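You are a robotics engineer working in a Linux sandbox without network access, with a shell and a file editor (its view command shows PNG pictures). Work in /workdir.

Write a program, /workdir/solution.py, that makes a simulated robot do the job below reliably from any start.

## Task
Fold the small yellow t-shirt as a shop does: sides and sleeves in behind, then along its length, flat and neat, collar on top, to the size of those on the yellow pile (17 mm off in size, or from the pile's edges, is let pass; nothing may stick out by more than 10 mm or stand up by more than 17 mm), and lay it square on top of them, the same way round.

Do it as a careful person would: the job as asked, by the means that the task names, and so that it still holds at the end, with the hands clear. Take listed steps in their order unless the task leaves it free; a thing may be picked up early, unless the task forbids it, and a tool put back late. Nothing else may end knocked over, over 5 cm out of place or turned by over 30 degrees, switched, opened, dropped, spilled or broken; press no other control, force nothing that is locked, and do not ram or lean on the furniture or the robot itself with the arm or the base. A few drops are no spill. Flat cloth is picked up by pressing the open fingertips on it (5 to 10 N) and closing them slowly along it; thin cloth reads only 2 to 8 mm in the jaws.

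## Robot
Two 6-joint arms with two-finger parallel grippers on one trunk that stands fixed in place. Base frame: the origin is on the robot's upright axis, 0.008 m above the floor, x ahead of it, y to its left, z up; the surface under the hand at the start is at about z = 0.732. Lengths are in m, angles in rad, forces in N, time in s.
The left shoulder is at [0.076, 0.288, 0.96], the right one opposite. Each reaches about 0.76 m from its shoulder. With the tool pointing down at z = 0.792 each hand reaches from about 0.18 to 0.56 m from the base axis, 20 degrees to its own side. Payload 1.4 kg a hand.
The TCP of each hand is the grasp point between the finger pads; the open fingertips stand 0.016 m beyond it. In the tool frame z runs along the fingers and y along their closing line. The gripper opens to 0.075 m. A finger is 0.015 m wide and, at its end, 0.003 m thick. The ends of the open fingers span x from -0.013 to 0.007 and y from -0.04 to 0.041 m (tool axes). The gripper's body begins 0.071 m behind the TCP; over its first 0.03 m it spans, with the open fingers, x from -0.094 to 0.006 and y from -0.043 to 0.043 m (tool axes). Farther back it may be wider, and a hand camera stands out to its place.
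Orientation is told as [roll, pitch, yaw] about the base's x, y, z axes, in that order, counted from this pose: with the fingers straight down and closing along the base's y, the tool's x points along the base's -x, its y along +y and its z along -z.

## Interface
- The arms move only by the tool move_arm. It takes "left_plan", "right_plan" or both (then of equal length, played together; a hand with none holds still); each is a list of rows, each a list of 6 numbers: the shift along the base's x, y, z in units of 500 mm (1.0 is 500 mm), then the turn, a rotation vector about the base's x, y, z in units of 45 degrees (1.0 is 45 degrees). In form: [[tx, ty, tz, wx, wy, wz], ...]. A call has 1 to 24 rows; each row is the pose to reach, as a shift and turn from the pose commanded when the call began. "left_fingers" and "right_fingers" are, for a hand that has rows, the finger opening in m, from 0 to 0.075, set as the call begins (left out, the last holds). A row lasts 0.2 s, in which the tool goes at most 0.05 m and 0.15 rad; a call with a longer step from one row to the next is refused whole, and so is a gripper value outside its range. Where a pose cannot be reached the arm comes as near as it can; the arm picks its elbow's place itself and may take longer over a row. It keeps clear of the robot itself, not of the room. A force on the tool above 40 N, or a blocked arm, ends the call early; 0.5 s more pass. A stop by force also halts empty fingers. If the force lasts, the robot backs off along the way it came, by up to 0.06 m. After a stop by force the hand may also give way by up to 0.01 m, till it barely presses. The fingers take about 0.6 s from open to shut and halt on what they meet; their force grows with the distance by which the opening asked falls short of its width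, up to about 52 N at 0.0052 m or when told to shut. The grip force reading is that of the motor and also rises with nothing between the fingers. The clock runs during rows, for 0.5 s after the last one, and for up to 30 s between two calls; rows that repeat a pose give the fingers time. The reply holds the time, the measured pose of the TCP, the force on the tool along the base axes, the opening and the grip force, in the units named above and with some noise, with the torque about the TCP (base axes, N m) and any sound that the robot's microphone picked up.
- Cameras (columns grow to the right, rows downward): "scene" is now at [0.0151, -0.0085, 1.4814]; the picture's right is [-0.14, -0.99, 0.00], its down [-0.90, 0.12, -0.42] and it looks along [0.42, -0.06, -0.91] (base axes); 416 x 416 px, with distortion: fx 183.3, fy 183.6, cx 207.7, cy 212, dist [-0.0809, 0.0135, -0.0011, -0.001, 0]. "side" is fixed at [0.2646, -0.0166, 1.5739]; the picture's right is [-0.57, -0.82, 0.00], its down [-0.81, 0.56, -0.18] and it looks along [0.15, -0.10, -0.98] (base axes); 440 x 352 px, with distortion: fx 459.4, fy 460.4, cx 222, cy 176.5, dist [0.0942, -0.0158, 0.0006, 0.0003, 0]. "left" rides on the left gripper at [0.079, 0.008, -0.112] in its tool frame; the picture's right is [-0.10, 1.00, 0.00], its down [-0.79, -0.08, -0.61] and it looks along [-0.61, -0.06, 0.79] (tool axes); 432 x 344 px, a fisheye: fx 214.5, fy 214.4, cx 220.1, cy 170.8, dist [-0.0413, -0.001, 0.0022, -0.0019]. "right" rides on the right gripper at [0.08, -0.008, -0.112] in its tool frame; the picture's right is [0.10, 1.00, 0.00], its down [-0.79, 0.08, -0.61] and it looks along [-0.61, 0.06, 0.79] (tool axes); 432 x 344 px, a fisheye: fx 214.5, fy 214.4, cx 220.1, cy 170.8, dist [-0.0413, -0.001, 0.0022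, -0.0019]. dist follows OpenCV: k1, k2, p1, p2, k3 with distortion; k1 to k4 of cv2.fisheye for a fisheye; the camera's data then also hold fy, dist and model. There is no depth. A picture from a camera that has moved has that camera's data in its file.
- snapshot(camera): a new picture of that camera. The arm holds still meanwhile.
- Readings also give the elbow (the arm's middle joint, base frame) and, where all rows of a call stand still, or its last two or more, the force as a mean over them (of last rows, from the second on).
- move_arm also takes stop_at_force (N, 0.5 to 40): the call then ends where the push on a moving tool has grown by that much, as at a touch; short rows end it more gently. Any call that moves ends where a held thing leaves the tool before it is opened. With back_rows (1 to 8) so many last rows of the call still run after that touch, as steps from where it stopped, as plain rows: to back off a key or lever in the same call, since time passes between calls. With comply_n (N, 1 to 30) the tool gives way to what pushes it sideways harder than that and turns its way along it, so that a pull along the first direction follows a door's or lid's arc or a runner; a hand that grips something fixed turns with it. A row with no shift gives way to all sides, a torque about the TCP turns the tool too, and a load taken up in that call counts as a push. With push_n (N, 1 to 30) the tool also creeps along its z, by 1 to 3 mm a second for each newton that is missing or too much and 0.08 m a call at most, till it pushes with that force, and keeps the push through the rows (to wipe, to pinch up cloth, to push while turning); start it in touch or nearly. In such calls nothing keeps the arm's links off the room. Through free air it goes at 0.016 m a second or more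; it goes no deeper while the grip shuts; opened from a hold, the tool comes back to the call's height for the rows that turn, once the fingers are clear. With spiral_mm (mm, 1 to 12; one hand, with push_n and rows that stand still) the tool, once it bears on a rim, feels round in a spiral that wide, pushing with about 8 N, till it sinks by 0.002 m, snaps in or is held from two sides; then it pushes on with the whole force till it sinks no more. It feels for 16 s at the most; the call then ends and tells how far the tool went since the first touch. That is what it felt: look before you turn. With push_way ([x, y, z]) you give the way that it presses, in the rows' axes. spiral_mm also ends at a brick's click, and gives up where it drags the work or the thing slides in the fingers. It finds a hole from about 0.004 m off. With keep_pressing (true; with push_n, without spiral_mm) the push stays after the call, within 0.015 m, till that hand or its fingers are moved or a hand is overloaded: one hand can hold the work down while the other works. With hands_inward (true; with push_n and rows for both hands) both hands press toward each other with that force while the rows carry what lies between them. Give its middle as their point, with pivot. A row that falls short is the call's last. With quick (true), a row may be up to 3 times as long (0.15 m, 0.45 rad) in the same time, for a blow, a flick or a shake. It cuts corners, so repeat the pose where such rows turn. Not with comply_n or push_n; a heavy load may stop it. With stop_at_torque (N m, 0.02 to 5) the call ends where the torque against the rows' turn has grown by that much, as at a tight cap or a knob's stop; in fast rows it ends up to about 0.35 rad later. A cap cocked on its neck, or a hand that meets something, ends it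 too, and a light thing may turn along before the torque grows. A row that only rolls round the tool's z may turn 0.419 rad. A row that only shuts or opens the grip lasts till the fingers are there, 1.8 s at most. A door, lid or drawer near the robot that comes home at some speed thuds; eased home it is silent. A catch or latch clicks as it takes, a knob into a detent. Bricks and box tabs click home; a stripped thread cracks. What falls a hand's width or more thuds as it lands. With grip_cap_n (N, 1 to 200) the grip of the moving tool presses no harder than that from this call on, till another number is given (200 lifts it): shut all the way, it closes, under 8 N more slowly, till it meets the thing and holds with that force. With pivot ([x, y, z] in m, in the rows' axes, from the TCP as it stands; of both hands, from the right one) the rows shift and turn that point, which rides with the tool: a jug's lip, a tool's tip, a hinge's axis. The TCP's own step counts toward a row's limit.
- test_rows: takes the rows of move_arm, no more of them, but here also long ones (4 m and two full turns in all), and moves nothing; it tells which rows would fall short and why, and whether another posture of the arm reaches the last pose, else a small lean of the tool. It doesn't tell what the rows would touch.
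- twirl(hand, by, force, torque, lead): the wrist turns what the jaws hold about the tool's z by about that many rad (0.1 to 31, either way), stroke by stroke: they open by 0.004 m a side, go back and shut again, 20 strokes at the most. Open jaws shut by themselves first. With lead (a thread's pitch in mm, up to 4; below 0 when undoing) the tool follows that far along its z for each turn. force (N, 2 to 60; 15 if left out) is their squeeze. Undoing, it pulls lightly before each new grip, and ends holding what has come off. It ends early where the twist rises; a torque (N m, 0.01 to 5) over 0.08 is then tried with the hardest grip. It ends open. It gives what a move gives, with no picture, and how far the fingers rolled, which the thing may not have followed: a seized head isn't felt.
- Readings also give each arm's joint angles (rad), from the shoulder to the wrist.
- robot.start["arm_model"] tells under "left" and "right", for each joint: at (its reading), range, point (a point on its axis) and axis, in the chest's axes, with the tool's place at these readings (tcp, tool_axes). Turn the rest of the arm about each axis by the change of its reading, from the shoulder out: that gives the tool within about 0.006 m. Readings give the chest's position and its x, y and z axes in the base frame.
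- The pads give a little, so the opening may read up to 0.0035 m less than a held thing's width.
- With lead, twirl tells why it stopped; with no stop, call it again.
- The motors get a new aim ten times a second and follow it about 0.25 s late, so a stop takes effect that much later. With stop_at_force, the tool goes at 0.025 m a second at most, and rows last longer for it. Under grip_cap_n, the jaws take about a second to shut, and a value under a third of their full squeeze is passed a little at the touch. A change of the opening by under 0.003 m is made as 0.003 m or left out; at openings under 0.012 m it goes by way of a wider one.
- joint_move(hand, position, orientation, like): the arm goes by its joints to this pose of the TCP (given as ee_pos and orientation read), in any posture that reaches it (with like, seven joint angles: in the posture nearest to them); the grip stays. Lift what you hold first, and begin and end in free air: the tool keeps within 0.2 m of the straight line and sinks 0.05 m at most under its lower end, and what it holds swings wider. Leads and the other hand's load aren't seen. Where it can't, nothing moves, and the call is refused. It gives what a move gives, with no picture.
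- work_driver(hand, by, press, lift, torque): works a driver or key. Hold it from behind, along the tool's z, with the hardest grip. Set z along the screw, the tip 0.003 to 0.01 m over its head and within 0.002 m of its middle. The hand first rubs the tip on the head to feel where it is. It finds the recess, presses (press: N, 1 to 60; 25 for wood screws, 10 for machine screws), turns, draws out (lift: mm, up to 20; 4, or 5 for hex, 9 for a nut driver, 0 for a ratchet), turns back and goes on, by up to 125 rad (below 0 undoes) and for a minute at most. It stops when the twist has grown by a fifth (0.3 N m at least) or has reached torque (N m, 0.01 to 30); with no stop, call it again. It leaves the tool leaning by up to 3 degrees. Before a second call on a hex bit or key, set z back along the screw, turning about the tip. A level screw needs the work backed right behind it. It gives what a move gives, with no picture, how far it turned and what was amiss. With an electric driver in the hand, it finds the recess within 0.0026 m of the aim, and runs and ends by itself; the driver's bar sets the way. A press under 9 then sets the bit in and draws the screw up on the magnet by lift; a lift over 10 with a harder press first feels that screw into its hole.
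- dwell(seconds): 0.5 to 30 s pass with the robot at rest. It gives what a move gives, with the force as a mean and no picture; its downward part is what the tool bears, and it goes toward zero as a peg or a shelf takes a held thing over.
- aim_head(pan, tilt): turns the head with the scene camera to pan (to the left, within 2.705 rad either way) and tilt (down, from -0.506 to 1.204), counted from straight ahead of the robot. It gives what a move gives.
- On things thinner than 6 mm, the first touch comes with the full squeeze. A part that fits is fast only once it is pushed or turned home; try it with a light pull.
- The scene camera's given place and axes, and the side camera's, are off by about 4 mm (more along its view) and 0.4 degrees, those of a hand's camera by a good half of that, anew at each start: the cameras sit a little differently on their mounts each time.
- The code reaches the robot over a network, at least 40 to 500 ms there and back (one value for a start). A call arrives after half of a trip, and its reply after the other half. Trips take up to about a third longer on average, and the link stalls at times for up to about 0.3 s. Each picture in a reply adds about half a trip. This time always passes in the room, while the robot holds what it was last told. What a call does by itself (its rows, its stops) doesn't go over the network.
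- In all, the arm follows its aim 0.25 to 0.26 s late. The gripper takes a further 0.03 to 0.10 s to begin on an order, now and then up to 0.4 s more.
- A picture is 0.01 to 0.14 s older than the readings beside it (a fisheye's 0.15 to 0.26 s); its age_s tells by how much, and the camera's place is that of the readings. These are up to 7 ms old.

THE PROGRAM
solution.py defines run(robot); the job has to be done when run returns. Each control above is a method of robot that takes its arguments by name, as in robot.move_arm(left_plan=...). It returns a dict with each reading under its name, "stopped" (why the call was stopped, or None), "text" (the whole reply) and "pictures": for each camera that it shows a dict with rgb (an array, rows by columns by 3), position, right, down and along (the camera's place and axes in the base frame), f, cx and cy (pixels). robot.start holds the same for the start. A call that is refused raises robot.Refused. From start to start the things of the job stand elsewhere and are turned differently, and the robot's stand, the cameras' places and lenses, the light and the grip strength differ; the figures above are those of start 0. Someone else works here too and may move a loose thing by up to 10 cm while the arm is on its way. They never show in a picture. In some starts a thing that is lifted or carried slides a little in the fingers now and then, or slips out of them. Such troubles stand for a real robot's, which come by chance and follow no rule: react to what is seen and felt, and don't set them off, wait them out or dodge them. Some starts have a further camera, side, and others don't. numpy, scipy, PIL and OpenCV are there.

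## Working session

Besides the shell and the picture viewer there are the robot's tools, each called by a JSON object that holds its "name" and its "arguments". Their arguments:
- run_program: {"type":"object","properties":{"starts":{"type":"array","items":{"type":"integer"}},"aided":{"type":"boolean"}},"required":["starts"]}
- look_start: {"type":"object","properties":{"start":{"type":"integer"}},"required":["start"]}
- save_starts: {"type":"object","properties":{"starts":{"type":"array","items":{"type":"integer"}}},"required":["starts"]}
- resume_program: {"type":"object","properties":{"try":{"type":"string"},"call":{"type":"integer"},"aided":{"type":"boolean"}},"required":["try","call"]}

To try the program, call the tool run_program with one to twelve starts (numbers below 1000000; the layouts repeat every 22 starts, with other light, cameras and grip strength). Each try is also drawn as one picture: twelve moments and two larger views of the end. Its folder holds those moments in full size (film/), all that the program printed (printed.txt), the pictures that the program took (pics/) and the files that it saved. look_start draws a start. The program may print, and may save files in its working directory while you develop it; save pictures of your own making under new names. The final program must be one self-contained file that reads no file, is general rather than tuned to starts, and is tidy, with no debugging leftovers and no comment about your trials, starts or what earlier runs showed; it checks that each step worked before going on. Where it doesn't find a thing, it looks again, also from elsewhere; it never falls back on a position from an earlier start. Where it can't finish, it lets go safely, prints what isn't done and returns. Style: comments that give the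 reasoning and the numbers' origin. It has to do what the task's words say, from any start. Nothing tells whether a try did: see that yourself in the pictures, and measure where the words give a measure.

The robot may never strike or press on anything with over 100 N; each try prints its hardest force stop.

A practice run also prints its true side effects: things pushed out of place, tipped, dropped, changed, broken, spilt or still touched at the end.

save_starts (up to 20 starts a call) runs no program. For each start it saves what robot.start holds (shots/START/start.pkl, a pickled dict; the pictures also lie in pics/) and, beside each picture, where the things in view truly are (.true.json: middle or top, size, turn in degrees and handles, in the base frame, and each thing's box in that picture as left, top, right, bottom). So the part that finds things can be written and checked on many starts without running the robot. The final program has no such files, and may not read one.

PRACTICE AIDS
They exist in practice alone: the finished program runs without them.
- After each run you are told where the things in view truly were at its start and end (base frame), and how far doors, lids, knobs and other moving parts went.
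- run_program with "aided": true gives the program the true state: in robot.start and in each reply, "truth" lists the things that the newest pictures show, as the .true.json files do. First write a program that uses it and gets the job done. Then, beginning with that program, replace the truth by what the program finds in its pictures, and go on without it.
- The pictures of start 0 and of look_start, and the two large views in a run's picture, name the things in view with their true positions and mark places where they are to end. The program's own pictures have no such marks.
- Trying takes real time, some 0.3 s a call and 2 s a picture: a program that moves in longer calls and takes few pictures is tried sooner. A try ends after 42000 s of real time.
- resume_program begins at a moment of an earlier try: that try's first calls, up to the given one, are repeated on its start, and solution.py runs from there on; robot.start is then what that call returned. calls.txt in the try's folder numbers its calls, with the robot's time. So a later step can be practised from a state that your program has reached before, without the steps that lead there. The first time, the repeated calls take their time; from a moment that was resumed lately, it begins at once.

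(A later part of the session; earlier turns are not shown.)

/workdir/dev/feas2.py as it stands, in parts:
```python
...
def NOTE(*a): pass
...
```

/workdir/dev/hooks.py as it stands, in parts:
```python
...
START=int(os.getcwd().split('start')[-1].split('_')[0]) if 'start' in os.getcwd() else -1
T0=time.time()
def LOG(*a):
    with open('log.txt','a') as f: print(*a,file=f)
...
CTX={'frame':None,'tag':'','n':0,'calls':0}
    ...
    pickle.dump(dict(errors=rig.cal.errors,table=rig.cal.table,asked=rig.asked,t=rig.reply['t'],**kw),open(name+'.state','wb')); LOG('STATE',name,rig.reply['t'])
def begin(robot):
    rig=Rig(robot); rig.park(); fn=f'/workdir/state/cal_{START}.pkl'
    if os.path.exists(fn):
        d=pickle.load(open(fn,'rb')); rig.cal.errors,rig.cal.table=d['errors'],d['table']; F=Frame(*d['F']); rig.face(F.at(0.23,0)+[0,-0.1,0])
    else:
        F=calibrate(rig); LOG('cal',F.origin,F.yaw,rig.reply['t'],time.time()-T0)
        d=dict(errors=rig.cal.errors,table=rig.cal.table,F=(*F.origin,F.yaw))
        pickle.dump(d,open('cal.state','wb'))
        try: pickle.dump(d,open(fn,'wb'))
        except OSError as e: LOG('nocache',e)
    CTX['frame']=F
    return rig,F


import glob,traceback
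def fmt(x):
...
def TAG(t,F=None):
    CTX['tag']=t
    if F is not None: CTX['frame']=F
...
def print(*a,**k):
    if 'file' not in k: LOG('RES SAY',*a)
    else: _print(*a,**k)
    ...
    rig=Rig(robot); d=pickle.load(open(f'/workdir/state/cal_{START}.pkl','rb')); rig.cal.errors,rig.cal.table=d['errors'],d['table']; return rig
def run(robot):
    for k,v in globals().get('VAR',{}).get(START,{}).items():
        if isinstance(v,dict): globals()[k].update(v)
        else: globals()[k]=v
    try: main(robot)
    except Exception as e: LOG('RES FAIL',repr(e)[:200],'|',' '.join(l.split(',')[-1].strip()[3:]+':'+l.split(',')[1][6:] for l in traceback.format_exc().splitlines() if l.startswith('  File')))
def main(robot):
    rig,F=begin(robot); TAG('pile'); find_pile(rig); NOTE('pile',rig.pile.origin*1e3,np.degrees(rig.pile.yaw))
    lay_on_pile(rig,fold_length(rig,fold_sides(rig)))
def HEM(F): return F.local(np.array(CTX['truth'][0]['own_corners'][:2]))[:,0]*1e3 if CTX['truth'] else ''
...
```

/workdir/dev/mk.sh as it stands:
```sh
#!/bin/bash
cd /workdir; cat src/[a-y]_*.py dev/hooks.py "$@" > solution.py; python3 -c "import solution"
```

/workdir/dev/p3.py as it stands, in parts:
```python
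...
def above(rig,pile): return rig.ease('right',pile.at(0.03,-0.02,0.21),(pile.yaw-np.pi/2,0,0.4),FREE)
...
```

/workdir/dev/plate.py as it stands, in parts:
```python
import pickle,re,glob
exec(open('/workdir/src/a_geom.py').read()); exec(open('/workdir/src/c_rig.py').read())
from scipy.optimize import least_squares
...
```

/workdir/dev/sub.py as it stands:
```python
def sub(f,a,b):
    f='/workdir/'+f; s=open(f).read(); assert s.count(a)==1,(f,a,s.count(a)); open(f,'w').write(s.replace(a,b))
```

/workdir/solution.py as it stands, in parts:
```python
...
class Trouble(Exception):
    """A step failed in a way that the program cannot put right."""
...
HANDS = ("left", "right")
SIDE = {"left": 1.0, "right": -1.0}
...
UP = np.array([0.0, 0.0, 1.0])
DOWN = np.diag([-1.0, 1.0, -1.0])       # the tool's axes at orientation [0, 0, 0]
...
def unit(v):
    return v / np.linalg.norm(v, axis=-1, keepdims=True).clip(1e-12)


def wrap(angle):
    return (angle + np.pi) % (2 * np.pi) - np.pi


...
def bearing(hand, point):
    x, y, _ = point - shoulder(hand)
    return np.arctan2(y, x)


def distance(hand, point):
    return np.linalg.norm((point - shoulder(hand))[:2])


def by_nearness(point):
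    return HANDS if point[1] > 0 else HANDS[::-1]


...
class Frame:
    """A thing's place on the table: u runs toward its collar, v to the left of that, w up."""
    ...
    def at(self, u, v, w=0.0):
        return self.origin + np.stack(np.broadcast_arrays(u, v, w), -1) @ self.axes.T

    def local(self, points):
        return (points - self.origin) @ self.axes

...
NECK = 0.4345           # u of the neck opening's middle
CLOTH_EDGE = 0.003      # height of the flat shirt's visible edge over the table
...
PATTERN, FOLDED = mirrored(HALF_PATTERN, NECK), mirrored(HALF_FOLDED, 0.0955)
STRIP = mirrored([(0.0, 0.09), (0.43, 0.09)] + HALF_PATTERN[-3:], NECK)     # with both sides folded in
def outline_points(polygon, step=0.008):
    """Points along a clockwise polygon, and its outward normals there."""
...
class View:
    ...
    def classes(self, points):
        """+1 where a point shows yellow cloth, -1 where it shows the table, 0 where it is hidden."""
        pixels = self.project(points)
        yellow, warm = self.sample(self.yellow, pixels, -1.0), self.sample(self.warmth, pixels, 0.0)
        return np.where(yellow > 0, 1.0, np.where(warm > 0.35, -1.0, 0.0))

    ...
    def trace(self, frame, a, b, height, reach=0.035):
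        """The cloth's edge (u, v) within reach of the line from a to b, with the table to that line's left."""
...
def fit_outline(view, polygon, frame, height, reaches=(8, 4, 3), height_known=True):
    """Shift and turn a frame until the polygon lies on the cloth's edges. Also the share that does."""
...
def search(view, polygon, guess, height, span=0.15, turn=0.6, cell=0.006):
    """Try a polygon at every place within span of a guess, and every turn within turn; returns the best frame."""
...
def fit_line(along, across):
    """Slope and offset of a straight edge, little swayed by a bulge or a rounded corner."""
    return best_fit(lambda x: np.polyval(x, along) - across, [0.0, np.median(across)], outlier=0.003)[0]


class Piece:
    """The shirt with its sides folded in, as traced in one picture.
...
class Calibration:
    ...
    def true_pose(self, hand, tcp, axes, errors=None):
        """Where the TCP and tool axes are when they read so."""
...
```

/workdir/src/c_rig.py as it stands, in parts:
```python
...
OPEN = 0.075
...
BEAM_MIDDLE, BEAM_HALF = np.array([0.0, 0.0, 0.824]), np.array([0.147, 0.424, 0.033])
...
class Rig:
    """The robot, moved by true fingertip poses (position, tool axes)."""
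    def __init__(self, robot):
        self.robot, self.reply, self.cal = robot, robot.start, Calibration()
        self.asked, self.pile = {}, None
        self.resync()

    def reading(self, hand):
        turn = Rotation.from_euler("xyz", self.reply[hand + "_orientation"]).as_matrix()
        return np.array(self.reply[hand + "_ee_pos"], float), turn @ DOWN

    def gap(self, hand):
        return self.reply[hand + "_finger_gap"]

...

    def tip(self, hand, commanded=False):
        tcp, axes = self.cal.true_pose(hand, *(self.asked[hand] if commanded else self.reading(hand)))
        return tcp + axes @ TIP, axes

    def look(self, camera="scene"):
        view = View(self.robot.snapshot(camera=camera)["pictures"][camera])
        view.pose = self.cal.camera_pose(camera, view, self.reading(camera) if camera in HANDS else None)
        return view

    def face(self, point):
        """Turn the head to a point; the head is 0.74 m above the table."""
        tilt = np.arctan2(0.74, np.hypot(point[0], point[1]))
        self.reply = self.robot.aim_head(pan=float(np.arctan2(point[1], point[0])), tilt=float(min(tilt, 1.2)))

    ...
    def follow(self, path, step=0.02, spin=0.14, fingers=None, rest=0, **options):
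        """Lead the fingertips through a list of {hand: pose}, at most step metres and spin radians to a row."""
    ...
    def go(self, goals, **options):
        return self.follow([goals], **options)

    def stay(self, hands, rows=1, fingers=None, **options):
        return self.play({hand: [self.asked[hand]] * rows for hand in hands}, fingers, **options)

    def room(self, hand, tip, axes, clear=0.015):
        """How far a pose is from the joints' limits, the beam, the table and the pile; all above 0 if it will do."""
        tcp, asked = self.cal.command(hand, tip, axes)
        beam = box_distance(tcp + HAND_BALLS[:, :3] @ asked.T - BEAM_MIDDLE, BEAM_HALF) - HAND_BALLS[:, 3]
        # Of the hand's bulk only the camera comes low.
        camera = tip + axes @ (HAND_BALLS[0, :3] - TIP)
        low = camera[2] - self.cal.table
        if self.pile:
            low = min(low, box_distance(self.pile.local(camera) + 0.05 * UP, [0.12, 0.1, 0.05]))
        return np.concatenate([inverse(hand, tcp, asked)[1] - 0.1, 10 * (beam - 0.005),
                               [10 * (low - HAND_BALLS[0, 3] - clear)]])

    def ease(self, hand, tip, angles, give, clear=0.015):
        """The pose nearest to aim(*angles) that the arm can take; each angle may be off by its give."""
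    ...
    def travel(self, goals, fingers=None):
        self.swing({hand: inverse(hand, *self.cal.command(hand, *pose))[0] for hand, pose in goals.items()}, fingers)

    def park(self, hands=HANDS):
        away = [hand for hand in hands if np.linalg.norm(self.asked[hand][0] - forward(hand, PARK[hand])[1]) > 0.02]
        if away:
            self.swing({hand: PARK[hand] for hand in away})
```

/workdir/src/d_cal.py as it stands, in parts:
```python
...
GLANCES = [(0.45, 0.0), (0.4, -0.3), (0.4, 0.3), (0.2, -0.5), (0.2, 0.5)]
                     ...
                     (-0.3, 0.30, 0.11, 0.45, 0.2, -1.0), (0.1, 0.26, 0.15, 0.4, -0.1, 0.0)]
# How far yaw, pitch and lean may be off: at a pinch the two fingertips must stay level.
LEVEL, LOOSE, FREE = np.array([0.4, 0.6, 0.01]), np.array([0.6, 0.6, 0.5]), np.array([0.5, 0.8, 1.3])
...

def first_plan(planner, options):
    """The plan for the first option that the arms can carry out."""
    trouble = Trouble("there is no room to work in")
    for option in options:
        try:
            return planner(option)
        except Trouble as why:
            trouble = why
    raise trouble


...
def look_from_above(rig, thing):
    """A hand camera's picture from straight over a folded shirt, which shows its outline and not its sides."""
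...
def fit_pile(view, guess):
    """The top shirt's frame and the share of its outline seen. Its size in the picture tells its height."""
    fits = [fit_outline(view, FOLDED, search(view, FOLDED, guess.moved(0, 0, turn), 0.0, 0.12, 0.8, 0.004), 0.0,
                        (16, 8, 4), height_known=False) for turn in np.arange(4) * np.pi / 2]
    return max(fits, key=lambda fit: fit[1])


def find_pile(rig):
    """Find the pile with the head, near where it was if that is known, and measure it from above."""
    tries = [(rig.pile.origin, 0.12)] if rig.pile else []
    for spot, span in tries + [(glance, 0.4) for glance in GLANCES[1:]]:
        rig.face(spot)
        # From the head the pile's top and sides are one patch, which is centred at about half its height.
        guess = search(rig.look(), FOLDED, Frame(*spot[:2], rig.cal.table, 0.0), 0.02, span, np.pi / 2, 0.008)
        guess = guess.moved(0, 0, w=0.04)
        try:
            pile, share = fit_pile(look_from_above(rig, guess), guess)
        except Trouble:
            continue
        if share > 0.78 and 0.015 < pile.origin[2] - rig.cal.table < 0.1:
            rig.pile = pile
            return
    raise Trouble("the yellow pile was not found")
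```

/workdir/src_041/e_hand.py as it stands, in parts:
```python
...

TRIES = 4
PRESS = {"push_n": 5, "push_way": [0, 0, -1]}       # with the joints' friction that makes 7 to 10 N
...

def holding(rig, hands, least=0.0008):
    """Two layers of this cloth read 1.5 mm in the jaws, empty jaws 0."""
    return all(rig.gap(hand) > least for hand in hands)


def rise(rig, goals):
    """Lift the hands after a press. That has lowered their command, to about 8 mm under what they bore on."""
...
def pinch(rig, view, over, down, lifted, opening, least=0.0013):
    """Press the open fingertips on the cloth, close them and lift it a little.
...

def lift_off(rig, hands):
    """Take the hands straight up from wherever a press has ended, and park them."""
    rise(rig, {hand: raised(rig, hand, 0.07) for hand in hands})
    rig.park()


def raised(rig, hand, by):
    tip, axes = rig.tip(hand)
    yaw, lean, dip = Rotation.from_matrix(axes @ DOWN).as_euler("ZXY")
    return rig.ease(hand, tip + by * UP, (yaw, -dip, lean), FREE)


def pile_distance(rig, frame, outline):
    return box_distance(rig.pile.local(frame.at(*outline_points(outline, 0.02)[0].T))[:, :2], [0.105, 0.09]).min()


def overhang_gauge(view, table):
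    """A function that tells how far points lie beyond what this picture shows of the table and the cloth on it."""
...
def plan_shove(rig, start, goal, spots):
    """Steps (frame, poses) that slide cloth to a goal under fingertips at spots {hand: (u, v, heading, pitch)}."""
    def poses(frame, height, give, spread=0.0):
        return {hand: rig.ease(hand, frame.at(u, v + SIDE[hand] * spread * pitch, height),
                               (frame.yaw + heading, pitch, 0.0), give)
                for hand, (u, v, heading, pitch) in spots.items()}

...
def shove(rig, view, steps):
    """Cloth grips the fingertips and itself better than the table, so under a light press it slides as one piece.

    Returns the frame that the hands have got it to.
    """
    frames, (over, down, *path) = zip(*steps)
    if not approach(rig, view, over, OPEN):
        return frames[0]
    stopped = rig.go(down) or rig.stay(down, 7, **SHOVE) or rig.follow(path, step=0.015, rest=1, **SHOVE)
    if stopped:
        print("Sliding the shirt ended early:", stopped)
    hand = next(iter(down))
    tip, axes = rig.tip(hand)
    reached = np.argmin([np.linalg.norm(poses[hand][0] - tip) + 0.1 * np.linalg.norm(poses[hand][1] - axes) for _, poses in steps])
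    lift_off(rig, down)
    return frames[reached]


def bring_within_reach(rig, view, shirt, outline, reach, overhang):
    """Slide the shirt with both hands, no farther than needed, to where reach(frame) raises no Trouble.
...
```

View /tmp/a.png

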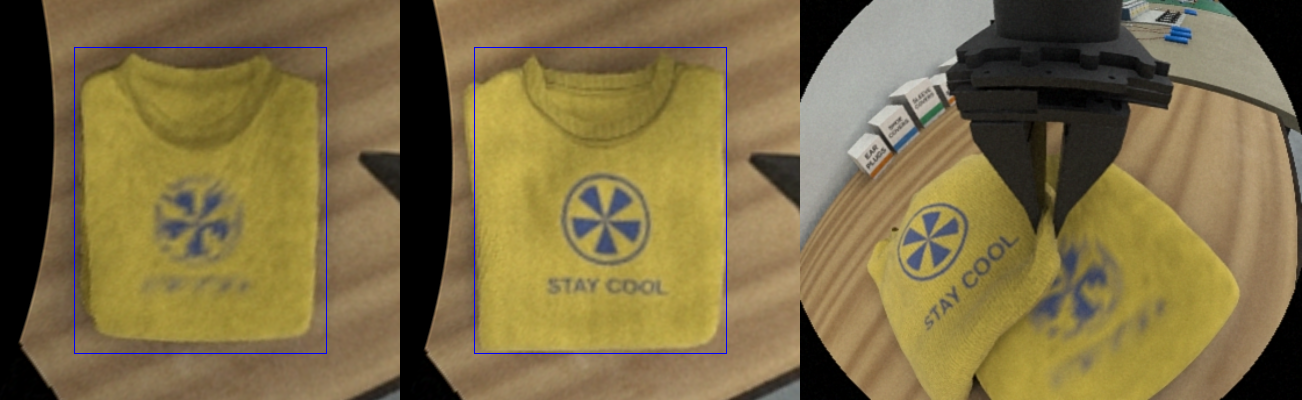

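```bash
cd /workdir && rm -rf src_041 && cp -r src src_043 && cat > src/f_fold.py <<'E'


# ---------------------------------------------------------------------------
# Folding the sides in
# ---------------------------------------------------------------------------

# side is +1 for the left of the shirt's frame and -1 for its right. Places (u, v) are written for the left.
SLEEVE_SLANT = 0.55                 # how far the pattern's sleeve points from straight out toward the hem
CUFF = np.array([0.311, 0.245])     # held at this point of the cuff, shoulder and side are drawn equally taut
CUFF_OPENING = 0.04
CUFF_END_HEADING = -0.5             # turned so, the cuff lies down without a twist
# The cuff goes to its mirror image across CREASE. The fold's roll and the pinch use up cloth, so the folded
# edge ends about 6 mm inside that line, at half the pile's width.
CREASE = 0.0955
# Below the sleeves the edge is to lie a little farther in, so that the upper half will hide it.
LOWER_EDGE = 0.084
HALF_OPEN = np.vstack([PATTERN[:13], STRIP[-2:]])       # with only the right side folded in


def cuff_point(depth):
    return CUFF + np.multiply.outer(depth, [np.sin(SLEEVE_SLANT), -np.cos(SLEEVE_SLANT)])


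def sleeve_end(view, shirt, side):
    """How far in from the flat shirt's cuff the cloth ends, along the sleeve; None once that side is folded in."""
    depths = np.arange(0.15, -0.01, -0.002)
    u, v = cuff_point(depths).T
    bare = np.append(depths[view.classes(shirt.at(u, side * v, CLOTH_EDGE)) < 1], 0.0)[0]
    # Within two pixels of the cuff, the fitted pattern tells its place better than this one line does.
    return None if bare == depths[0] else bare * (bare > 0.01)


def sleeve_pose(rig, hand, shirt, side, place, height, share, give):
    """The pose that holds the cuff at a place, when this share of its way is done."""
    heading = shirt.yaw + side * (SLEEVE_SLANT + (CUFF_END_HEADING - SLEEVE_SLANT) * share)
    # The hand slants forward for reach; over the cloth its camera has to stay higher than over the table.
    return {hand: rig.ease(hand, shirt.at(place[0], side * place[1], height),
                           (heading, 0.45 + 0.1 * share, side * 0.15 * share), give, 0.015 + 0.022 * share)}


def sleeve_hand(rig, shirt, side):
    """The hand that reaches both the cuff and the place where it is to lie."""
    def check(hand):
        if (distance(hand, shirt.at(0.32, side * 0.23)) > PRESS_REACH
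                or distance(hand, shirt.at(0.34, -side * 0.035)) > CARRY_REACH):
            raise Trouble("a sleeve is out of reach")
        sleeve_pose(rig, hand, shirt, side, (0.32, 0.23), 0.008, 0, LEVEL)
        sleeve_pose(rig, hand, shirt, side, (0.335, -0.085), 0.016, 1, LOOSE)
        return hand

    return first_plan(check, by_nearness([0, side]))


def carry_cuff(rig, view, shirt, outline, side, depth):
    """Carry one cuff low over the back, which rolls that whole side over. Returns the shirt's frame."""
    def pose(*where):
        return sleeve_pose(rig, hand, shirt, side, *where)

    # One fingertip comes down 4 mm beyond the cuff, so that the pinch takes both of the sleeve's layers.
    hand, grip = sleeve_hand(rig, shirt, side), cuff_point(depth + CUFF_OPENING / 2 - 0.004)
    touch = pinch(rig, view, pose(grip, 0.07, 0, FREE), pose(grip, 0.008, 0, LEVEL), pose(grip, 0.02, 0, LOOSE),
                  CUFF_OPENING)
    if touch is None:
        return shirt
    # The height of the touch corrects that of the carry; the second cuff has to clear the first.
    low = np.clip(touch[0], 0.0005, 0.0125) + (0.0115 if side < 0 else 0.0175)
    shirt = fit_outline(rig.look(), outline, shirt, CLOTH_EDGE)[0]      # closing the jaws draws the shirt along
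    held = shirt.local(rig.tip(hand)[0])[:2] * [1, side]
    NOTE("pinched", side, hand[0], round(rig.gap(hand) * 1e3, 1), depth * 1e3, held * 1e3)
    arc = []
    for share in np.linspace(0.15, 1, 12):
        over = (1 - np.cos(np.pi * share)) / 2
        # A bow toward the hem keeps the side slack while it turns over; the pull at the end straightens it.
        end = held + [np.interp(over, [0, 0.35, 0.65, 0.9], [0, -0.02, -0.01, 0.016]), 2 * (CREASE - held[1]) * over]
        arc.append(pose(end, low + 0.04 * np.sin(np.pi * share), share, LOOSE))
    if carry(rig, arc, step=0.045):
        for _ in range(2):
            edge = rig.look().trace(shirt, *[(0.02, side * 0.1), (0.25, side * 0.1)][::side], 0.005, 0.045)
            if len(edge) < 15:
                break
            hem, chest = side * np.polyval(fit_line(*edge.T), [0.02, 0.25]) - LOWER_EDGE
            NOTE("edge", np.array([hem, chest]) * 1e3)
            if max(hem, chest) < 0.003:
                break
            # Taking the cuff farther across draws the edge in at the chest; toward the collar, at the hem.
            across = np.clip(1.2 * chest - 0.15 * hem, 0.0, 0.015)
            end = end + [np.clip(0.6 * hem + 0.25 * across, 0.0, 0.015), -across]
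            carry(rig, [pose(end, low, 1, FREE)])
        outward = np.array([np.sin(CUFF_END_HEADING), -np.cos(CUFF_END_HEADING)])
        release(rig, lambda way, up: pose(end + way * outward, low + up, 1, LOOSE), 0.04)
        rig.go(pose(end, low + 0.08, 1, FREE), step=0.03)
        rig.park()
    else:
        let_go(rig, [hand])
    return shirt


def fold_side(rig, shirt, side):
    """Fold one side in, the right one first, until the picture shows it done. Returns the shirt's frame."""
    def locate(view, span):
        frame = search(view, shape, shirt, CLOTH_EDGE, span)
        frame, share = fit_outline(view, unfolded, frame, CLOTH_EDGE)
        NOTE("share", share * 100)
        if share < 0.2:
            raise Trouble("the shirt can't be made out")
        return frame, view

    def reach(place):
        for each in {side, 1}:
            sleeve_hand(rig, place, each)

    shape, unfolded = (PATTERN, PATTERN) if side < 0 else (HALF_OPEN, PATTERN[:13])
    for _ in range(TRIES):
        TAG("side" + "2" * (side > 0), shirt)
        shirt, view = look_for(rig, shirt.at(0.23, 0.0), locate)
        depth = sleeve_end(view, shirt, side)
        if depth is None:
            return shirt
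        moved = bring_within_reach(rig, view, shirt, shape, reach, 0.0)
        if moved:
            shirt = moved
            continue
        # The edge that is folded already helps to follow the shirt, with the shape that it really has.
        folded = view.trace(shirt, (0.41, -0.09), (0.01, -0.09), CLOTH_EDGE)[::6]
        outline = np.vstack([unfolded, folded, folded[-1:] * [0, 1]]) if side > 0 else shape
        shirt = carry_cuff(rig, view, shirt, outline, side, depth)
        if sleeve_end(rig.look(), shirt, side) is None:
            return shirt
    raise Trouble("a sleeve could not be folded in")


# ---------------------------------------------------------------------------
# Folding along the length
# ---------------------------------------------------------------------------

LENGTH = 0.222          # of the folded shirt, from the fold to the collar's points
LOWER_HALF = 0.176      # from the hem to the fold, which gives that length; the roll and the collar take the rest
SHOULDER_OPENING = 0.044
# The hands slant in from the sides, where there is room for them. Their heading goes from the first to the second
# of these: the arms need the one to reach the shoulders and the other to keep clear of their beam at the hem.
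SHOULDER_HEADINGS = (0.9, 1.9)
SHOULDER_ROLL = 0.1     # the fingers roll over with the cloth, so that it does not billow ahead of them
# Where the shoulders are let go, from the hem's middle. Being drawn onto the pile will shift the upper half
# by a centimetre on the lower one, so it is laid off by that much the other way.
SHOULDER_GOAL = np.array([-0.01, -0.009])
HELD_UP = 0.07          # higher than this, the folded sleeves would drop out
ARCH = 0.05


def find_strip(view, guess, span):
    """The shirt with both sides folded in, in a frame that puts its neck where the pattern has it."""
    strip = Piece(view, search(view, STRIP, guess, 0.008, span), 0.0, 0.445, 0.008)
    neck = strip.far[abs(strip.far[:, 1]) < 0.022, 0]
    if len(neck) < 3:
        raise Trouble("the collar can't be made out")
    strip = Piece(view, strip.frame.moved(np.median(neck) - NECK - 0.001, 0.0), 0.0, 0.445, 0.008)
    NOTE("strip", strip.widths * 1e3, *[SIDE[h] * 1e3 * np.interp([0.02, 0.12, 0.22, 0.32, 0.40], *strip.sides[h][::int(SIDE[h])].T) for h in HANDS])
    return strip


def find_hem(view, guess):
    """The frame of the strip's lower half, which lies flat while the shoulders are held up."""
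    sides = [view.trace(guess, *[(0.015, side * 0.088), (0.2, side * 0.088)][::side], 0.008) for side in (1, -1)]
    frame = guess
    if min(map(len, sides)) > 20:
        slope, offset = np.mean([fit_line(*edge.T) for edge in sides], axis=0)
        frame = guess.moved(0.0, offset, np.arctan(slope))
    hem = view.trace(frame, (0.0, -0.07), (0.0, 0.07), 0.005)
    if len(hem) > 8:
        frame = frame.moved(np.median(hem[:, 0]), 0.0)
    NOTE("hem", list(map(len, sides)), len(hem), guess.local(frame.origin)[:2] * 1e3, np.degrees(frame.yaw - guess.yaw))
    return frame


def shoulder_poses(rig, middle, v, heights, share, give):
    """Both hands' poses, v to either side of a frame's origin, when this share of their way is done."""
    heading = np.interp(share, (0.0, 0.5), SHOULDER_HEADINGS)
    return {hand: rig.ease(hand, middle.at(0.0, SIDE[hand] * v, height),
                           (middle.yaw - SIDE[hand] * heading, 0.65, SIDE[hand] * SHOULDER_ROLL * share), give)
            for hand, height in zip(HANDS, heights + np.zeros(2))}


def shoulder_arc(rig, start, goal, v, low):
    """From where the shoulders are held up, in a flat arch to where they are let go."""
    arc, (u, aside, _) = [], goal.local(start.origin)
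    for share in np.linspace(0, 1, 12):
        over = (1 - np.cos(np.pi * share)) / 2
        askew = max(0.0, 1 - 2 * over)          # halfway, the hands are in line with the lower half
        middle = goal.moved(u * (1 - over), askew * aside, askew * (start.yaw - goal.yaw))
        height = HELD_UP * (1 - share) + low * share + ARCH * np.sin(np.pi * share)
        arc.append(shoulder_poses(rig, middle, v, height, 0.1 + 0.9 * over, FREE if share < 0.5 else LOOSE))
    return arc


def carry_shoulders(rig, strip):
    """Lay the upper half back over the lower one, which brings the front up.

    Returns the folded shirt's frame, or None if the strip still lies open.
    """
    # The far fingertips come down on the shoulder seams, 2 cm in from the sides.
    frame, v = strip.frame, strip.widths[1] / 2 - 0.021
    seam = np.interp([v, -v], *strip.far[::-1, ::-1].T).clip(0.41, 0.436).mean()
    grip = frame.moved(seam - SHOULDER_OPENING / 2 * np.sin(SHOULDER_HEADINGS[0]), 0.0)
    touch = pinch(rig, strip.view, shoulder_poses(rig, grip, v + 0.02, 0.07, 0, FREE),
                  shoulder_poses(rig, grip, v, 0.012, 0, LEVEL), shoulder_poses(rig, grip, v, 0.025, 0.05, LOOSE),
                  SHOULDER_OPENING)
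    if touch is None:
        return None
    low = 0.023 + touch.clip(0.003, 0.011)
    # A pull straightens the strip, and brings its hem onto the table, into sight and away from the beam.
    us = np.arange(-0.05, 0.12, 0.005)
    beside = frame.at(us[:, None], [-0.11, 0.11])
    hidden = ((strip.view.classes(beside) == 0) | (beside[..., 0] < 0.215)).any(1)
    pull = np.clip(max(us[hidden], default=-0.1) + 0.03, 0.01, 0.08)
    NOTE("shoulders", seam * 1e3, "pull", pull * 1e3, frame.origin[:2] * 1e3)
    pull, lift = first_plan(lambda way: (way, [
        shoulder_poses(rig, grip.moved(way * s, 0.0), v, HELD_UP * (0.4 + 0.6 * s), 0.1 * s, FREE)
        for s in (0.3, 0.6, 1.0)]), pull - np.array([0.0, 0.01, 0.02]))
    # Lifting also draws the hem along, by 0.4 of the height.
    held, frame, slack = grip.moved(pull, 0.0), frame.moved(pull + 0.4 * HELD_UP, 0.0), 0.0
    while carry(rig, lift, step=0.04):
        frame = find_hem(rig.look(), frame)
        goal = frame.moved(*SHOULDER_GOAL).moved(slack, 0.0)
        arc = shoulder_arc(rig, held, goal, v, low)
        if not carry(rig, arc[1:], **SWIFT):
            done = rig.progress(arc)
            if done < 9 and any(holding(rig, [hand]) for hand in HANDS):
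                rig.follow(arc[done::-1])       # the hand that still holds takes the upper half back
                break
            rig.follow(arc[done:])
        TAG("cend", frame.moved(0.305, 0, np.pi))
        fold = rig.look().trace(frame, (LOWER_HALF, 0.06), (LOWER_HALF, -0.06), 0.02, 0.06)[:, 0]
        excess = LOWER_HALF - np.median(fold) if len(fold) > 8 else 0.0
        NOTE("fold", len(fold), excess * 1e3, HEM(frame))
        if excess > 0.012 and not slack and holding(rig, HANDS):
            print("The upper half came out too long; laying it over again.")
            lift, slack = arc[-2::-1], 2 * excess
            continue
        outward = np.array([-np.sin(SHOULDER_HEADINGS[1]), -np.cos(SHOULDER_HEADINGS[1])])
        release(rig, lambda way, up: shoulder_poses(rig, goal.moved(way * outward[0], 0.0), v + way * outward[1],
                                                    low + up, 1, LOOSE), 0.03)
        rig.go(shoulder_poses(rig, goal.moved(0.04, 0.0), v + 0.03, 0.13, 1, FREE), step=0.03)
        rig.park()
        return frame.moved(LOWER_HALF - LENGTH / 2, 0.0, np.pi)
    rig.go(shoulder_poses(rig, held, v, low, 0.1, FREE))
    let_go(rig, HANDS)
    return None


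def fold_length(rig, frame):
    def reach(place):
        if max(distance(hand, place.at(0.422, 0.07 * SIDE[hand])) for hand in HANDS) > PRESS_REACH:
            raise Trouble("a shoulder is out of reach")
        if place.origin[0] < BEAM_HALF[0] + 0.013:
            raise Trouble("the hem lies under the arms' beam")
        shoulder_poses(rig, place.moved(0.422, 0.0), 0.07, 0.012, 0, LEVEL)

    for _ in range(TRIES):
        TAG("strip", frame)
        strip = look_for(rig, frame.at(0.23, 0.0), lambda view, span: find_strip(view, frame, span))
        TAG("len", strip.frame)
        frame = bring_within_reach(rig, strip.view, strip.frame, STRIP, reach, 0.02)
        if frame is None:
            frame, packet = strip.frame, carry_shoulders(rig, strip)
            if packet:
                return packet
    raise Trouble("the shoulders could not be laid over")
E
cat > src/g_place.py <<'E'


# ---------------------------------------------------------------------------
# Laying the folded shirt on the pile
# ---------------------------------------------------------------------------

# Only the right hand reaches the pile, and a shirt that hangs from one hand comes unfolded. So the hand takes
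# the right corner of the fold, which holds all layers, and draws the packet up over the pile's far left corner.
PACKET = 1.04 * FOLDED
PRINT_HEIGHT = 0.025    # the packet's thickness at its print
DIAGONAL = 0.73         # from the held corner to the packet's centre of weight, counted from its u axis
# Drawn by a corner, the packet follows like a trailer whose axle lies on that diagonal,
# this far behind the packet's middle and behind the fingers.
AXLE, DRAWBAR = 0.1, 0.21
# Straight along the diagonal it would hook over the pile's corner like a cap, and take the top shirt along.
SLANT = 0.25
CORNER_OPENING = 0.055
# The jaws close along the diagonal. They lean so that one fingertip meets the table as the other meets the packet.
CORNER_HEADING, CORNER_LEAN = -0.8, 0.25
INWARD = np.array([-np.sin(CORNER_HEADING), np.cos(CORNER_HEADING)])
CREEP = 0.005           # the upper half, with the print, creeps toward the fingers by this much
TOLERANCE = 0.017       # from the task


def find_print(view, guess, span=0.07):
    """The print on the shirt's front: a frame at its round emblem, with u pointing away from the words under it."""
    grid = np.stack(np.meshgrid(*[0.0015 * np.arange(-100, 101)] * 2, indexing="ij"), -1)
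    ink, radius = view.classes(guess.at(grid[..., 0], grid[..., 1])) < 1, np.linalg.norm(grid, axis=-1)
    # The emblem is a disc of 32 mm radius with bare cloth round it; the words lie 45 to 70 mm from its middle.
    disc, rim = radius[69:-69, 69:-69] < 0.033, abs(radius[69:-69, 69:-69] - 0.041) < 0.005
    score = cv2.filter2D(np.float32(ink), -1, disc / disc.sum() - 1.5 * rim / rim.sum()) * (radius < span)
    if score.max() < 0.25:
        return None
    middle, spots = grid.reshape(-1, 2)[score.argmax()], grid[ink]
    for _ in range(2):
        middle = spots[np.linalg.norm(spots - middle, axis=1) < 0.04].mean(0)
    away = np.sum(middle - spots[abs(np.linalg.norm(spots - middle, axis=1) - 0.056) < 0.013], axis=0)
    return guess.moved(*middle, np.arctan2(away[1], away[0]))


def triangulate_print(views, guess):
    """Where the emblem is, by these pictures' lines of sight (the first one's if they don't meet), or None."""
    rows, sums = [0.2 * UP[None]], [0.2 * guess.origin[2:]]     # the guessed height counts a little too
    for view in views:
        emblem = find_print(view, guess)
        if emblem:
            sight = unit(emblem.origin - view.pose[0])
            rows.append(np.eye(3) - np.outer(sight, sight))
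            sums.append(rows[-1] @ emblem.origin)
    if len(rows) == 1:
        return None
    rows, sums = np.vstack(rows), np.concatenate(sums)
    point = np.linalg.lstsq(rows, sums, rcond=None)[0]
    NOTE("tri", len(rows) // 3, np.linalg.norm(rows @ point - sums) * 1e3, (point[2] - guess.origin[2]) * 1e3)
    return point if np.linalg.norm(rows @ point - sums) < 0.007 else triangulate_print(views[:1], guess)


def measure_packet(view, guess):
    """The packet as seen from above, in a frame at its middle, with its length and its emblem's place."""
    emblem = find_print(view, guess.moved(0, 0, w=PRINT_HEIGHT))
    if emblem is None:
        raise Trouble("the folded shirt does not show its front")
    if np.cos(emblem.yaw - guess.yaw) < 0:
        guess = guess.moved(0.0, 0.0, np.pi)
    packet = Piece(view, search(view, PACKET, guess, 0.012, 0.06), -LENGTH / 2, LENGTH / 2, 0.02)
    if min(len(packet.near), len(packet.far)) < 8:
        raise Trouble("the folded shirt's ends can't be made out")
    near, far = np.median(packet.near[:, 0]), np.sort(packet.far[:, 0])[-2]
    packet = Piece(view, packet.frame.moved((near + far) / 2, 0.0), (near - far) / 2, (far - near) / 2, 0.02)
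    packet.length, packet.emblem = far - near, packet.frame.local(emblem.origin)[:2]
    NOTE("packet", packet.length * 1e3, packet.widths * 1e3, guess.local(packet.frame.origin)[:2] * 1e3, np.degrees(wrap(packet.frame.yaw - guess.yaw)), "em", packet.emblem * 1e3)
    return packet


def locate_packet(view, guess, span):
    frame, share = fit_outline(view, PACKET, search(view, PACKET, guess, 0.012, span), 0.012, (5, 4))
    NOTE("located", share * 100, guess.local(frame.origin)[:2] * 1e3, np.degrees(wrap(frame.yaw - guess.yaw)))
    if share < 0.3:
        raise Trouble("the folded shirt can't be made out")
    return frame, view


def starting_place(rig, view):
    """Where the packet is drawn from: 4 cm off the pile, at as little slant as reach and free table allow."""
    def check(slant):
        spot = rig.pile.moved(0.0, 0.0, DIAGONAL).moved(AXLE, 0.0, slant).at(0.2, 0.0)
        place = Frame(*spot[:2], rig.cal.table, rig.pile.yaw + slant)
        if (min(distance(hand, spot) for hand in HANDS) > SLIDE_REACH - 0.012
                or beyond(place.at(*outline_points(1.25 * PACKET)[0].T)) > 0.004):
            raise Trouble("there is no room beside the pile")
        return place

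    beyond = overhang_gauge(view, rig.cal.table)
    return first_plan(check, np.append(np.arange(SLANT, 1.1, 0.05), 0.0))


def plan_slide(rig, start, goal):
    """One hand presses on the packet's middle and takes it to the goal, or part of the way there."""
    def plan(option):
        turn, end, hand = option
        way = [Frame(*(start.origin + s * (end - start.origin)), start.yaw + s * turn) for s in np.linspace(0, 1, 12)]
        if min(pile_distance(rig, frame, PACKET) for frame in way[1:]) < min(0.012, pile_distance(rig, start, PACKET)):
            raise Trouble("the pile is in the way")
        far = max(way[0], way[-1], key=lambda frame: distance(hand, frame.origin))
        if distance(hand, far.origin) > SLIDE_REACH:
            raise Trouble("the folded shirt is out of reach")
        # Far out, the hand has to slant along the arm, and to press on the near side of the middle.
        heading = bearing(hand, far.origin) - far.yaw
        u, v = min(0.0, PRESS_REACH + 0.01 - distance(hand, far.origin)) * np.array([np.cos(heading), np.sin(heading)])
        if abs(turn) > 0.6:     # a wide turn needs the wrist's roll in both directions
            heading = bearing(hand, (start.origin + end) / 2) - start.yaw - turn / 2
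        return plan_shove(rig, start, way[-1], {hand: (u, v, heading, 0.0)})

    turn = wrap(goal.yaw - start.yaw)
    aside = goal.origin + 0.1 * rig.pile.axes[:, 1]     # from here the way to the goal is free of the pile
    ends = [goal.origin] + [start.origin + share * (aside - start.origin) for share in (1.0, 0.7, 0.5, 0.3, 0.0)]
    return first_plan(plan, [(turn * part, end, hand) for part in (1.0, 0.5) for end in ends for hand in HANDS[::-1]])


def bring_beside_pile(rig, frame):
    """Turn and slide the packet to its starting place, and measure both it and the pile afresh."""
    for _ in range(2 * TRIES):
        TAG("turn", frame.moved(-0.22, 0))
        frame, view = look_for(rig, frame.origin, lambda view, span: locate_packet(view, frame, span))
        goal = starting_place(rig, view)
        NOTE("goal", np.degrees(goal.yaw - rig.pile.yaw), goal.local(frame.origin)[:2] * 1e3, np.degrees(wrap(frame.yaw - goal.yaw)), pile_distance(rig, frame, PACKET) * 1e3)
        if (np.linalg.norm(frame.origin - goal.origin) < 0.03 and abs(wrap(frame.yaw - goal.yaw)) < 0.12
                and pile_distance(rig, frame, PACKET) > 0.018):
            TAG("pile2", rig.pile.moved(-0.22, 0))
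            find_pile(rig)
            TAG("packet", frame.moved(-0.22, 0))
            packet = measure_packet(look_from_above(rig, frame), frame)
            if np.cos(packet.frame.yaw - goal.yaw) > 0.9:       # the outline alone doesn't tell collar from fold
                return packet
            frame = packet.frame
        else:
            frame = shove(rig, view, plan_slide(rig, frame, goal))
    raise Trouble("the folded shirt could not be brought beside the pile")


def corner_pose(rig, corner, height, give=LOOSE):
    """The right hand's pose at the origin of a frame that is turned like the packet."""
    return {"right": rig.ease("right", corner.at(0.0, 0.0, height), (corner.yaw + CORNER_HEADING, 0.0, CORNER_LEAN), give)}


def draw_onto_pile(rig, corner, grip, emblem):
    """Draw the held packet home, steering by its print. grip and emblem are places (u, v) on the packet.

    Returns the corner's last frame, and whether the packet has arrived.
    """
    def place(hitch, turn):
        return track.moved(*hitch, turn - DIAGONAL)

    def drawbar(turn):
        return np.array([np.cos(turn), np.sin(turn)])

    # In the track's frame the packet comes in along +u; hitch is the fingers' place and home their goal.
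    track = rig.pile.moved(0.0, 0.0, DIAGONAL)
    home, target = (track.local(rig.pile.at(*spot))[:2] for spot in (grip, emblem))
    hitch, turn = track.local(corner.origin)[:2], wrap(corner.yaw - rig.pile.yaw)
    axle = hitch - home + DRAWBAR * (drawbar(turn) - drawbar(0.0))
    if np.linalg.norm(axle) > 0.13:
        # Up over the pile's edge, and straight for the axle's goal until the print lies on top.
        start, turn = hitch, np.arctan2(axle[1], axle[0])
        hitch = home + DRAWBAR * drawbar(0.0) + (0.115 - DRAWBAR) * drawbar(turn)
        path = [corner_pose(rig, place(start + share * (hitch - start), turn), height)
                for share, height in ((0.1, 0.024), (0.3, 0.04), (0.8, 0.04), (1.0, 0.02))]
    else:
        path = [corner_pose(rig, place(hitch, turn), 0.02)]
    for _ in range(2 * TRIES):
        if not carry(rig, path, step=0.017):
            return place(track.local(rig.tip("right")[0])[:2], turn), False
        guess = place(hitch, turn).moved(*(emblem - grip), w=PRINT_HEIGHT)
        seen = triangulate_print([rig.look("right"), rig.look()], guess)
        # Unseen, the print is taken to follow the fingers; the pinch has gathered 15 mm of the cloth between them.
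        middle = (track.local(guess.origin) - [0.015, 0, 0] if seen is None else track.local(seen))[:2] - target
        askew = np.arcsin(np.clip((middle[1] - hitch[1] + home[1]) / (target[0] - home[0]), -0.9, 0.9))
        along, aside = middle + [CREEP, 0.0] + AXLE * (drawbar(askew) - drawbar(0.0))
        NOTE("at", np.array([along, aside]) * 1e3, np.degrees(askew))
        if along < 0.004 and abs(askew) < 0.025:
            break
        # The axle is led to its line 15 mm before the goal; the rest of the way goes to swinging the packet square.
        step = np.clip(along - 0.012 if along > 0.02 else along, 0.0, 0.028)
        turn = np.clip(np.arctan2(aside, max(along - 0.015, 0.035)), -0.8, 0.8) * (along > 0.02)
        swung = hitch + DRAWBAR * (drawbar(askew) - drawbar(turn)) - 0.3 * step * drawbar(turn)
        hitch = swung - 0.7 * step * drawbar(turn)
        path = [corner_pose(rig, place(spot, turn), 0.02) for spot in (swung, hitch)]
    return place(hitch, turn), True


def lay_on_pile(rig, frame):
    packet = None
    rig.face(rig.pile.at(0.1, 0.2))
    for _ in range(TRIES):
        if packet is None:
            packet = bring_beside_pile(rig, frame)
            # The outer fingertip comes down 6 mm beyond the corner, which is rounded by 3 percent.
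            grip = (-0.97 * np.array([packet.length, packet.widths[0]]) / 2
                    + INWARD * (CORNER_OPENING / 2 * np.cos(CORNER_LEAN) - 0.006))
            corner = packet.frame.moved(*grip)
        # Under 2.5 mm, the jaws hold only the upper half.
        if pinch(rig, rig.look(), corner_pose(rig, corner, 0.09), corner_pose(rig, corner, 0.016, np.array([0.2, 0.75, 0.1])),
                 corner_pose(rig, corner, 0.03), CORNER_OPENING, 0.0025) is not None:
            TAG("drag", rig.pile.moved(-0.22, 0))
            corner, arrived = draw_onto_pile(rig, corner, grip, packet.emblem)
            if arrived:
                release(rig, lambda way, up: corner_pose(rig, corner.moved(*(-way * INWARD)), 0.02 + up), 0.03, 0.03)
            let_go(rig, ["right"])
            if arrived or np.linalg.norm(rig.pile.local(corner.origin)[:2] - grip) < 0.02:
                return
        frame = Frame(*corner.at(*-grip)[:2], rig.cal.table, corner.yaw)
        if np.linalg.norm(rig.pile.local(frame.origin)[:2]) > 0.19:     # still on the table: begin again
            packet = None
        else:
            emblem = find_print(look_from_above(rig, corner), corner.moved(*(packet.emblem - grip), w=0.015))
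            if emblem:
                corner = Frame(*emblem.origin[:2], rig.pile.origin[2], corner.yaw).moved(*(grip - packet.emblem))
    raise Trouble("the folded shirt could not be held by its corner")


def inspect(rig):
    """Measure the shirt on the pile against the task's tolerance, and say how it lies."""
    TAG("laid", rig.pile.moved(-0.22, 0))
    packet = measure_packet(look_from_above(rig, rig.pile), rig.pile)
    size, wanted = np.array([packet.length, packet.widths.mean()]), np.ptp(FOLDED, axis=0)
    corners = np.array([[1, 1], [1, -1], [-1, -1], [-1, 1]]) / 2
    off = abs(rig.pile.local(packet.frame.at(*(corners * size).T))[:, :2] - corners * wanted).max()
    print(f"The shirt measures {1e3 * size[1]:.0f} x {1e3 * size[0]:.0f} mm, those of the pile "
          f"{1e3 * wanted[1]:.0f} x {1e3 * wanted[0]:.0f} mm; its edges are within {1e3 * off:.0f} mm of theirs.")
    if max(off, *abs(size - wanted)) > TOLERANCE:
        raise Trouble("that is more than is let pass")


# ---------------------------------------------------------------------------
# The job
# ---------------------------------------------------------------------------

def run(robot):
    rig = Rig(robot)
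    to_do = ["folding the sides in", "folding along the length", "laying the shirt square on the pile"]
    try:
        rig.park()
        shirt = calibrate(rig)
        find_pile(rig)
        for side in (-1, 1):
            shirt = fold_side(rig, shirt, side)
        to_do.pop(0)
        packet = fold_length(rig, shirt)
        to_do.pop(0)
        lay_on_pile(rig, packet)
        inspect(rig)
        print("Done.")
    except (Trouble, robot.Refused) as why:
        NOTE("FAIL", TRACE())
        print(f"Not done: {', '.join(to_do)} ({why}).")
        try:
            let_go(rig, HANDS)
        except (Trouble, robot.Refused) as why:
            print(f"The hands could not be taken clear ({why}).")
E
python3 - <<'E'
exec(open('/workdir/dev/sub.py').read())
f='src/e_hand.py'
s=open(f).read(); a=s.index('TRIES = 4'); b=s.index('def holding')
s=s[:a]+'''TRIES = 6
PRESS = {"push_n": 5, "push_way": [0, 0, -1]}       # with the joints' friction that makes 7 to 10 N
SHOVE = {"push_n": 4, "push_way": [0, 0, -1]}
SWIFT = {"step": 0.14, "spin": 0.42, "quick": True}     # one row for each pose of a path
# Under friction the soft joints trail their command, and two slanted hands slip toward each other, by this much.
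SHOVE_LAG, SHOVE_SPREAD = 0.008, 0.009
# From a shoulder: how far the arm is still bent enough to press, how far it carries cloth, and how far out
# the middle of a folded shirt may lie if the fingers press on its near side.
PRESS_REACH, CARRY_REACH, SLIDE_REACH = 0.63, 0.675, 0.72


'''+s[b:]
s=s.replace('''def lift_off(rig, hands):
    """Take the hands straight up from wherever a press has ended, and park them."""
    rise(rig, {hand: raised(rig, hand, 0.07) for hand in hands})
    rig.park()


def raised(rig, hand, by):
    tip, axes = rig.tip(hand)
    yaw, lean, dip = Rotation.from_matrix(axes @ DOWN).as_euler("ZXY")
    return rig.ease(hand, tip + by * UP, (yaw, -dip, lean), FREE)
''','''def carry(rig, path, **options):
    """Follow a path with cloth in the jaws; False if it was stopped or the cloth has slipped out."""
    stopped = rig.follow(path, **options)
    if stopped or not holding(rig, path[0]):
        print("Carrying the cloth failed:", stopped or "the jaws are empty")
        return False
    return True


def release(rig, poses, way, opening=0.022):
    """Pinched cloth stands up as a pleat, so the fingers open only a little and wipe it flat, out over its edge.

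    poses(way, up) gives the hands' poses so far along that wipe and so far above it.
    """
    path = first_plan(lambda way: [poses(way, 0.0), poses(way, 0.03)], np.linspace(way, 0.0, 4))
    rig.stay(path[0], fingers=opening)
    rig.follow(path, step=0.012)


def raised(rig, hands):
    """The hands' poses 7 cm straight above where they are."""
    goals = {}
    for hand in hands:
        tip, axes = rig.tip(hand)
        yaw, lean, dip = Rotation.from_matrix(axes @ DOWN).as_euler("ZXY")
        goals[hand] = rig.ease(hand, tip + 0.07 * UP, (yaw, -dip, lean), FREE)
    return goals


def let_go(rig, hands):
    """Open the jaws where they are, which is never more than a hand's width up, and park the arms."""
    rig.stay(hands, 2, fingers=0.04)
    rig.go(raised(rig, hands))
    rig.park()
''')
s=s.replace('''    hand = next(iter(down))
    tip, axes = rig.tip(hand)
    reached = np.argmin([np.linalg.norm(poses[hand][0] - tip) + 0.1 * np.linalg.norm(poses[hand][1] - axes) for _, poses in steps])
    lift_off(rig, down)
    return frames[reached]
''','''    reached = rig.progress([over, down] + path)
    rise(rig, raised(rig, down))
    rig.park()
    return frames[reached]
''')
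open(f,'w').write(s)
f='src/c_rig.py'
sub(f,'''    def room(self''','''    def progress(self, path):
        """The index of the {hand: pose} that the hands are nearest to."""
        def miss(hand, tip, axes):
            return np.linalg.norm(tip - self.tip(hand)[0]) + 0.1 * np.linalg.norm(axes - self.tip(hand)[1])

        return int(np.argmin([sum(miss(hand, *pose) for hand, pose in poses.items()) for poses in path]))

    def room(self''')
sub(f,'''    def tip(self, hand, commanded=False):
        tcp, axes = self.cal.true_pose(hand, *(self.asked[hand] if commanded else self.reading(hand)))''','''    def tip(self, hand):
        tcp, axes = self.cal.true_pose(hand, *self.reading(hand))''')
sub(f,'self.asked, self.pile = {}, None','self.asked, self.pile, self.facing = {}, None, None')
sub(f,'''        tilt = np.arctan2(0.74, np.hypot(point[0], point[1]))
''','''        self.facing, tilt = point, np.arctan2(0.74, np.hypot(point[0], point[1]))
''')
f='src/d_cal.py'
s=open(f).read(); a=s.index('# How far yaw'); b=s.index('def first_plan')
s=s[:a]+'''# How far a hand's yaw, pitch and lean may be off where the arm can't take the pose asked.
FREE = np.array([0.5, 0.8, 1.3])        # in the air
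LOOSE = np.array([0.6, 0.6, 0.5])       # with cloth in the jaws
LEVEL = np.array([0.4, 0.6, 0.01])      # at a pinch, where both fingertips must touch
EXACT = np.array([0.02, 0.75, 0.02])    # sliding cloth, which turns with the hand
STEADY = np.array([0.15, 0.06, 0.08])   # aiming the hand's camera


'''+s[b:]
a=s.index('def find_pile')
s=s[:a]+'''def find_pile(rig):
    """Find the pile with the head, near where it was if that is known, and measure it from above."""
    facing, tries = rig.facing, [(rig.pile.origin, 0.12)] if rig.pile else []
    for spot, span in tries + [(glance, 0.4) for glance in GLANCES[1:]]:
        rig.face(spot)
        # From the head the pile's top and sides are one patch, which is centred at about half its height.
        guess = search(rig.look(), FOLDED, Frame(*spot[:2], rig.cal.table, 0.0), 0.02, span, np.pi / 2, 0.008)
        guess = guess.moved(0, 0, w=0.04)
        try:
            pile, share = fit_pile(look_from_above(rig, guess), guess)
        except Trouble:
            continue
        NOTE("pile", share * 100, (rig.pile.local(pile.origin) if rig.pile else pile.origin) * 1e3, np.degrees(pile.yaw))
        if share > 0.78 and 0.015 < pile.origin[2] - rig.cal.table < 0.1:
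            rig.pile = pile
            rig.face(facing)
            return
    raise Trouble("the yellow pile was not found")


def look_for(rig, spot, locate):
    """locate(view, span) on a picture from the head; failing that, with the head turned and over a wider span."""
    def attempt(aside):
        if aside is not None:
            rig.face(spot + [0.0, aside, 0.0])
        view = rig.look()
        if np.mean(view.classes(rig.pile.at(*outline_points(0.88 * FOLDED)[0].T)) < 0) > 0.1:
            print("The pile has been moved; looking for it again.")
            find_pile(rig)
            view = rig.look()
        return locate(view, 0.15 if aside is None else 0.22)

    return first_plan(attempt, (None, 0.0, 0.25, -0.25))
'''
open(f,'w').write(s)
# hooks
s=open('dev/hooks.py').read()
a=s.index('def begin(robot)'); b=s.index('import glob,traceback')
s=s[:a]+'''_calibrate=calibrate
def calibrate(rig):
    fn=f'/workdir/state/cal_{START}.pkl'; CTX['rig']=rig
    if os.path.exists(fn):
        d=pickle.load(open(fn,'rb')); rig.cal.errors,rig.cal.table=d['errors'],d['table']; F=Frame(*d['F']); rig.face(F.at(0.23,0)+[0,-0.1,0])
    else:
        F=_calibrate(rig); LOG('cal',F.origin,F.yaw,rig.reply['t'],time.time()-T0)
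        pickle.dump(dict(errors=rig.cal.errors,table=rig.cal.table,F=(*F.origin,F.yaw)),open(fn,'wb'))
    TAG('pile',F)
    return F
'''+s[b:]
a=s.index('def run(robot)'); b=s.index('def HEM')
s=s[:a]+'''main=run
def TRACE(): return traceback.format_exc().splitlines()[-1][:150]+' | '+' '.join(l.split(',')[-1].strip()[3:]+':'+l.split(',')[1][6:] for l in traceback.format_exc().splitlines() if l.startswith('  File'))
def after(rig): TAG('laid'); rig.look()
def run(robot):
    globals().update(globals().get('VAR',{}).get(START,{}))
    try: main(robot); after(CTX['rig'])
    except Exception as e: LOG('RES FAIL CRASH',TRACE())
'''+s[b:]
open('dev/hooks.py','w').write(s)
E
cat > dev/prof.py <<'E'
def after(rig):
    TAG('laid'); rig.look(); TAG('prof',rig.pile)
    for hs in ((-1.57,-1.4),(-0.2,-0.4,-0.6,-0.8,0.4,0.7)):
        try: g=first_plan(lambda h:{'right':rig.ease('right',rig.pile.moved(0,0,h).at(-0.07,0,0.075),(rig.pile.yaw+h,1.3,0),np.array([0.05,0.1,0.1]),0.01)},hs)
        except Trouble: continue
        t,A=g['right']; rig.travel({'right':(t+0.12*UP,A)},fingers=OPEN); rig.go(g,step=0.04); rig.look('right'); rig.go({'right':(t+0.12*UP,A)},step=0.04)
E
cat > dev/v.py <<'E'
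VAR={}
for k,s in enumerate([0,1,3,4,6,7,8,10,12,13,14,19]):
    VAR[s]=dict(SHOULDER_ROLL=[0.1,-0.15,0.3][k%3])
E
dev/mk.sh dev/v.py dev/prof.py; python3 -m pyflakes solution.py 2>/dev/null | head; python3 dev/feas2.py | cut -c1-60 | sed -n '2p;7p;14p;15p'
```

```text
Traceback (most recent call last):
  File "/workdir/dev/feas2.py", line 26, in <module>
    A=corner_pose(rig,f,g,w,give)['right'][1]; y,l,p=Rotation.from_matrix(A@DOWN).as_euler('ZXY'); out.append('(%.1f %.1f %.1f)'%(y-f.yaw,-p,l))
      ~~~~~~~~~~~^^^^^^^^^^^^^^^^
TypeError: corner_pose() takes from 3 to 4 positional arguments but 5 were given
```

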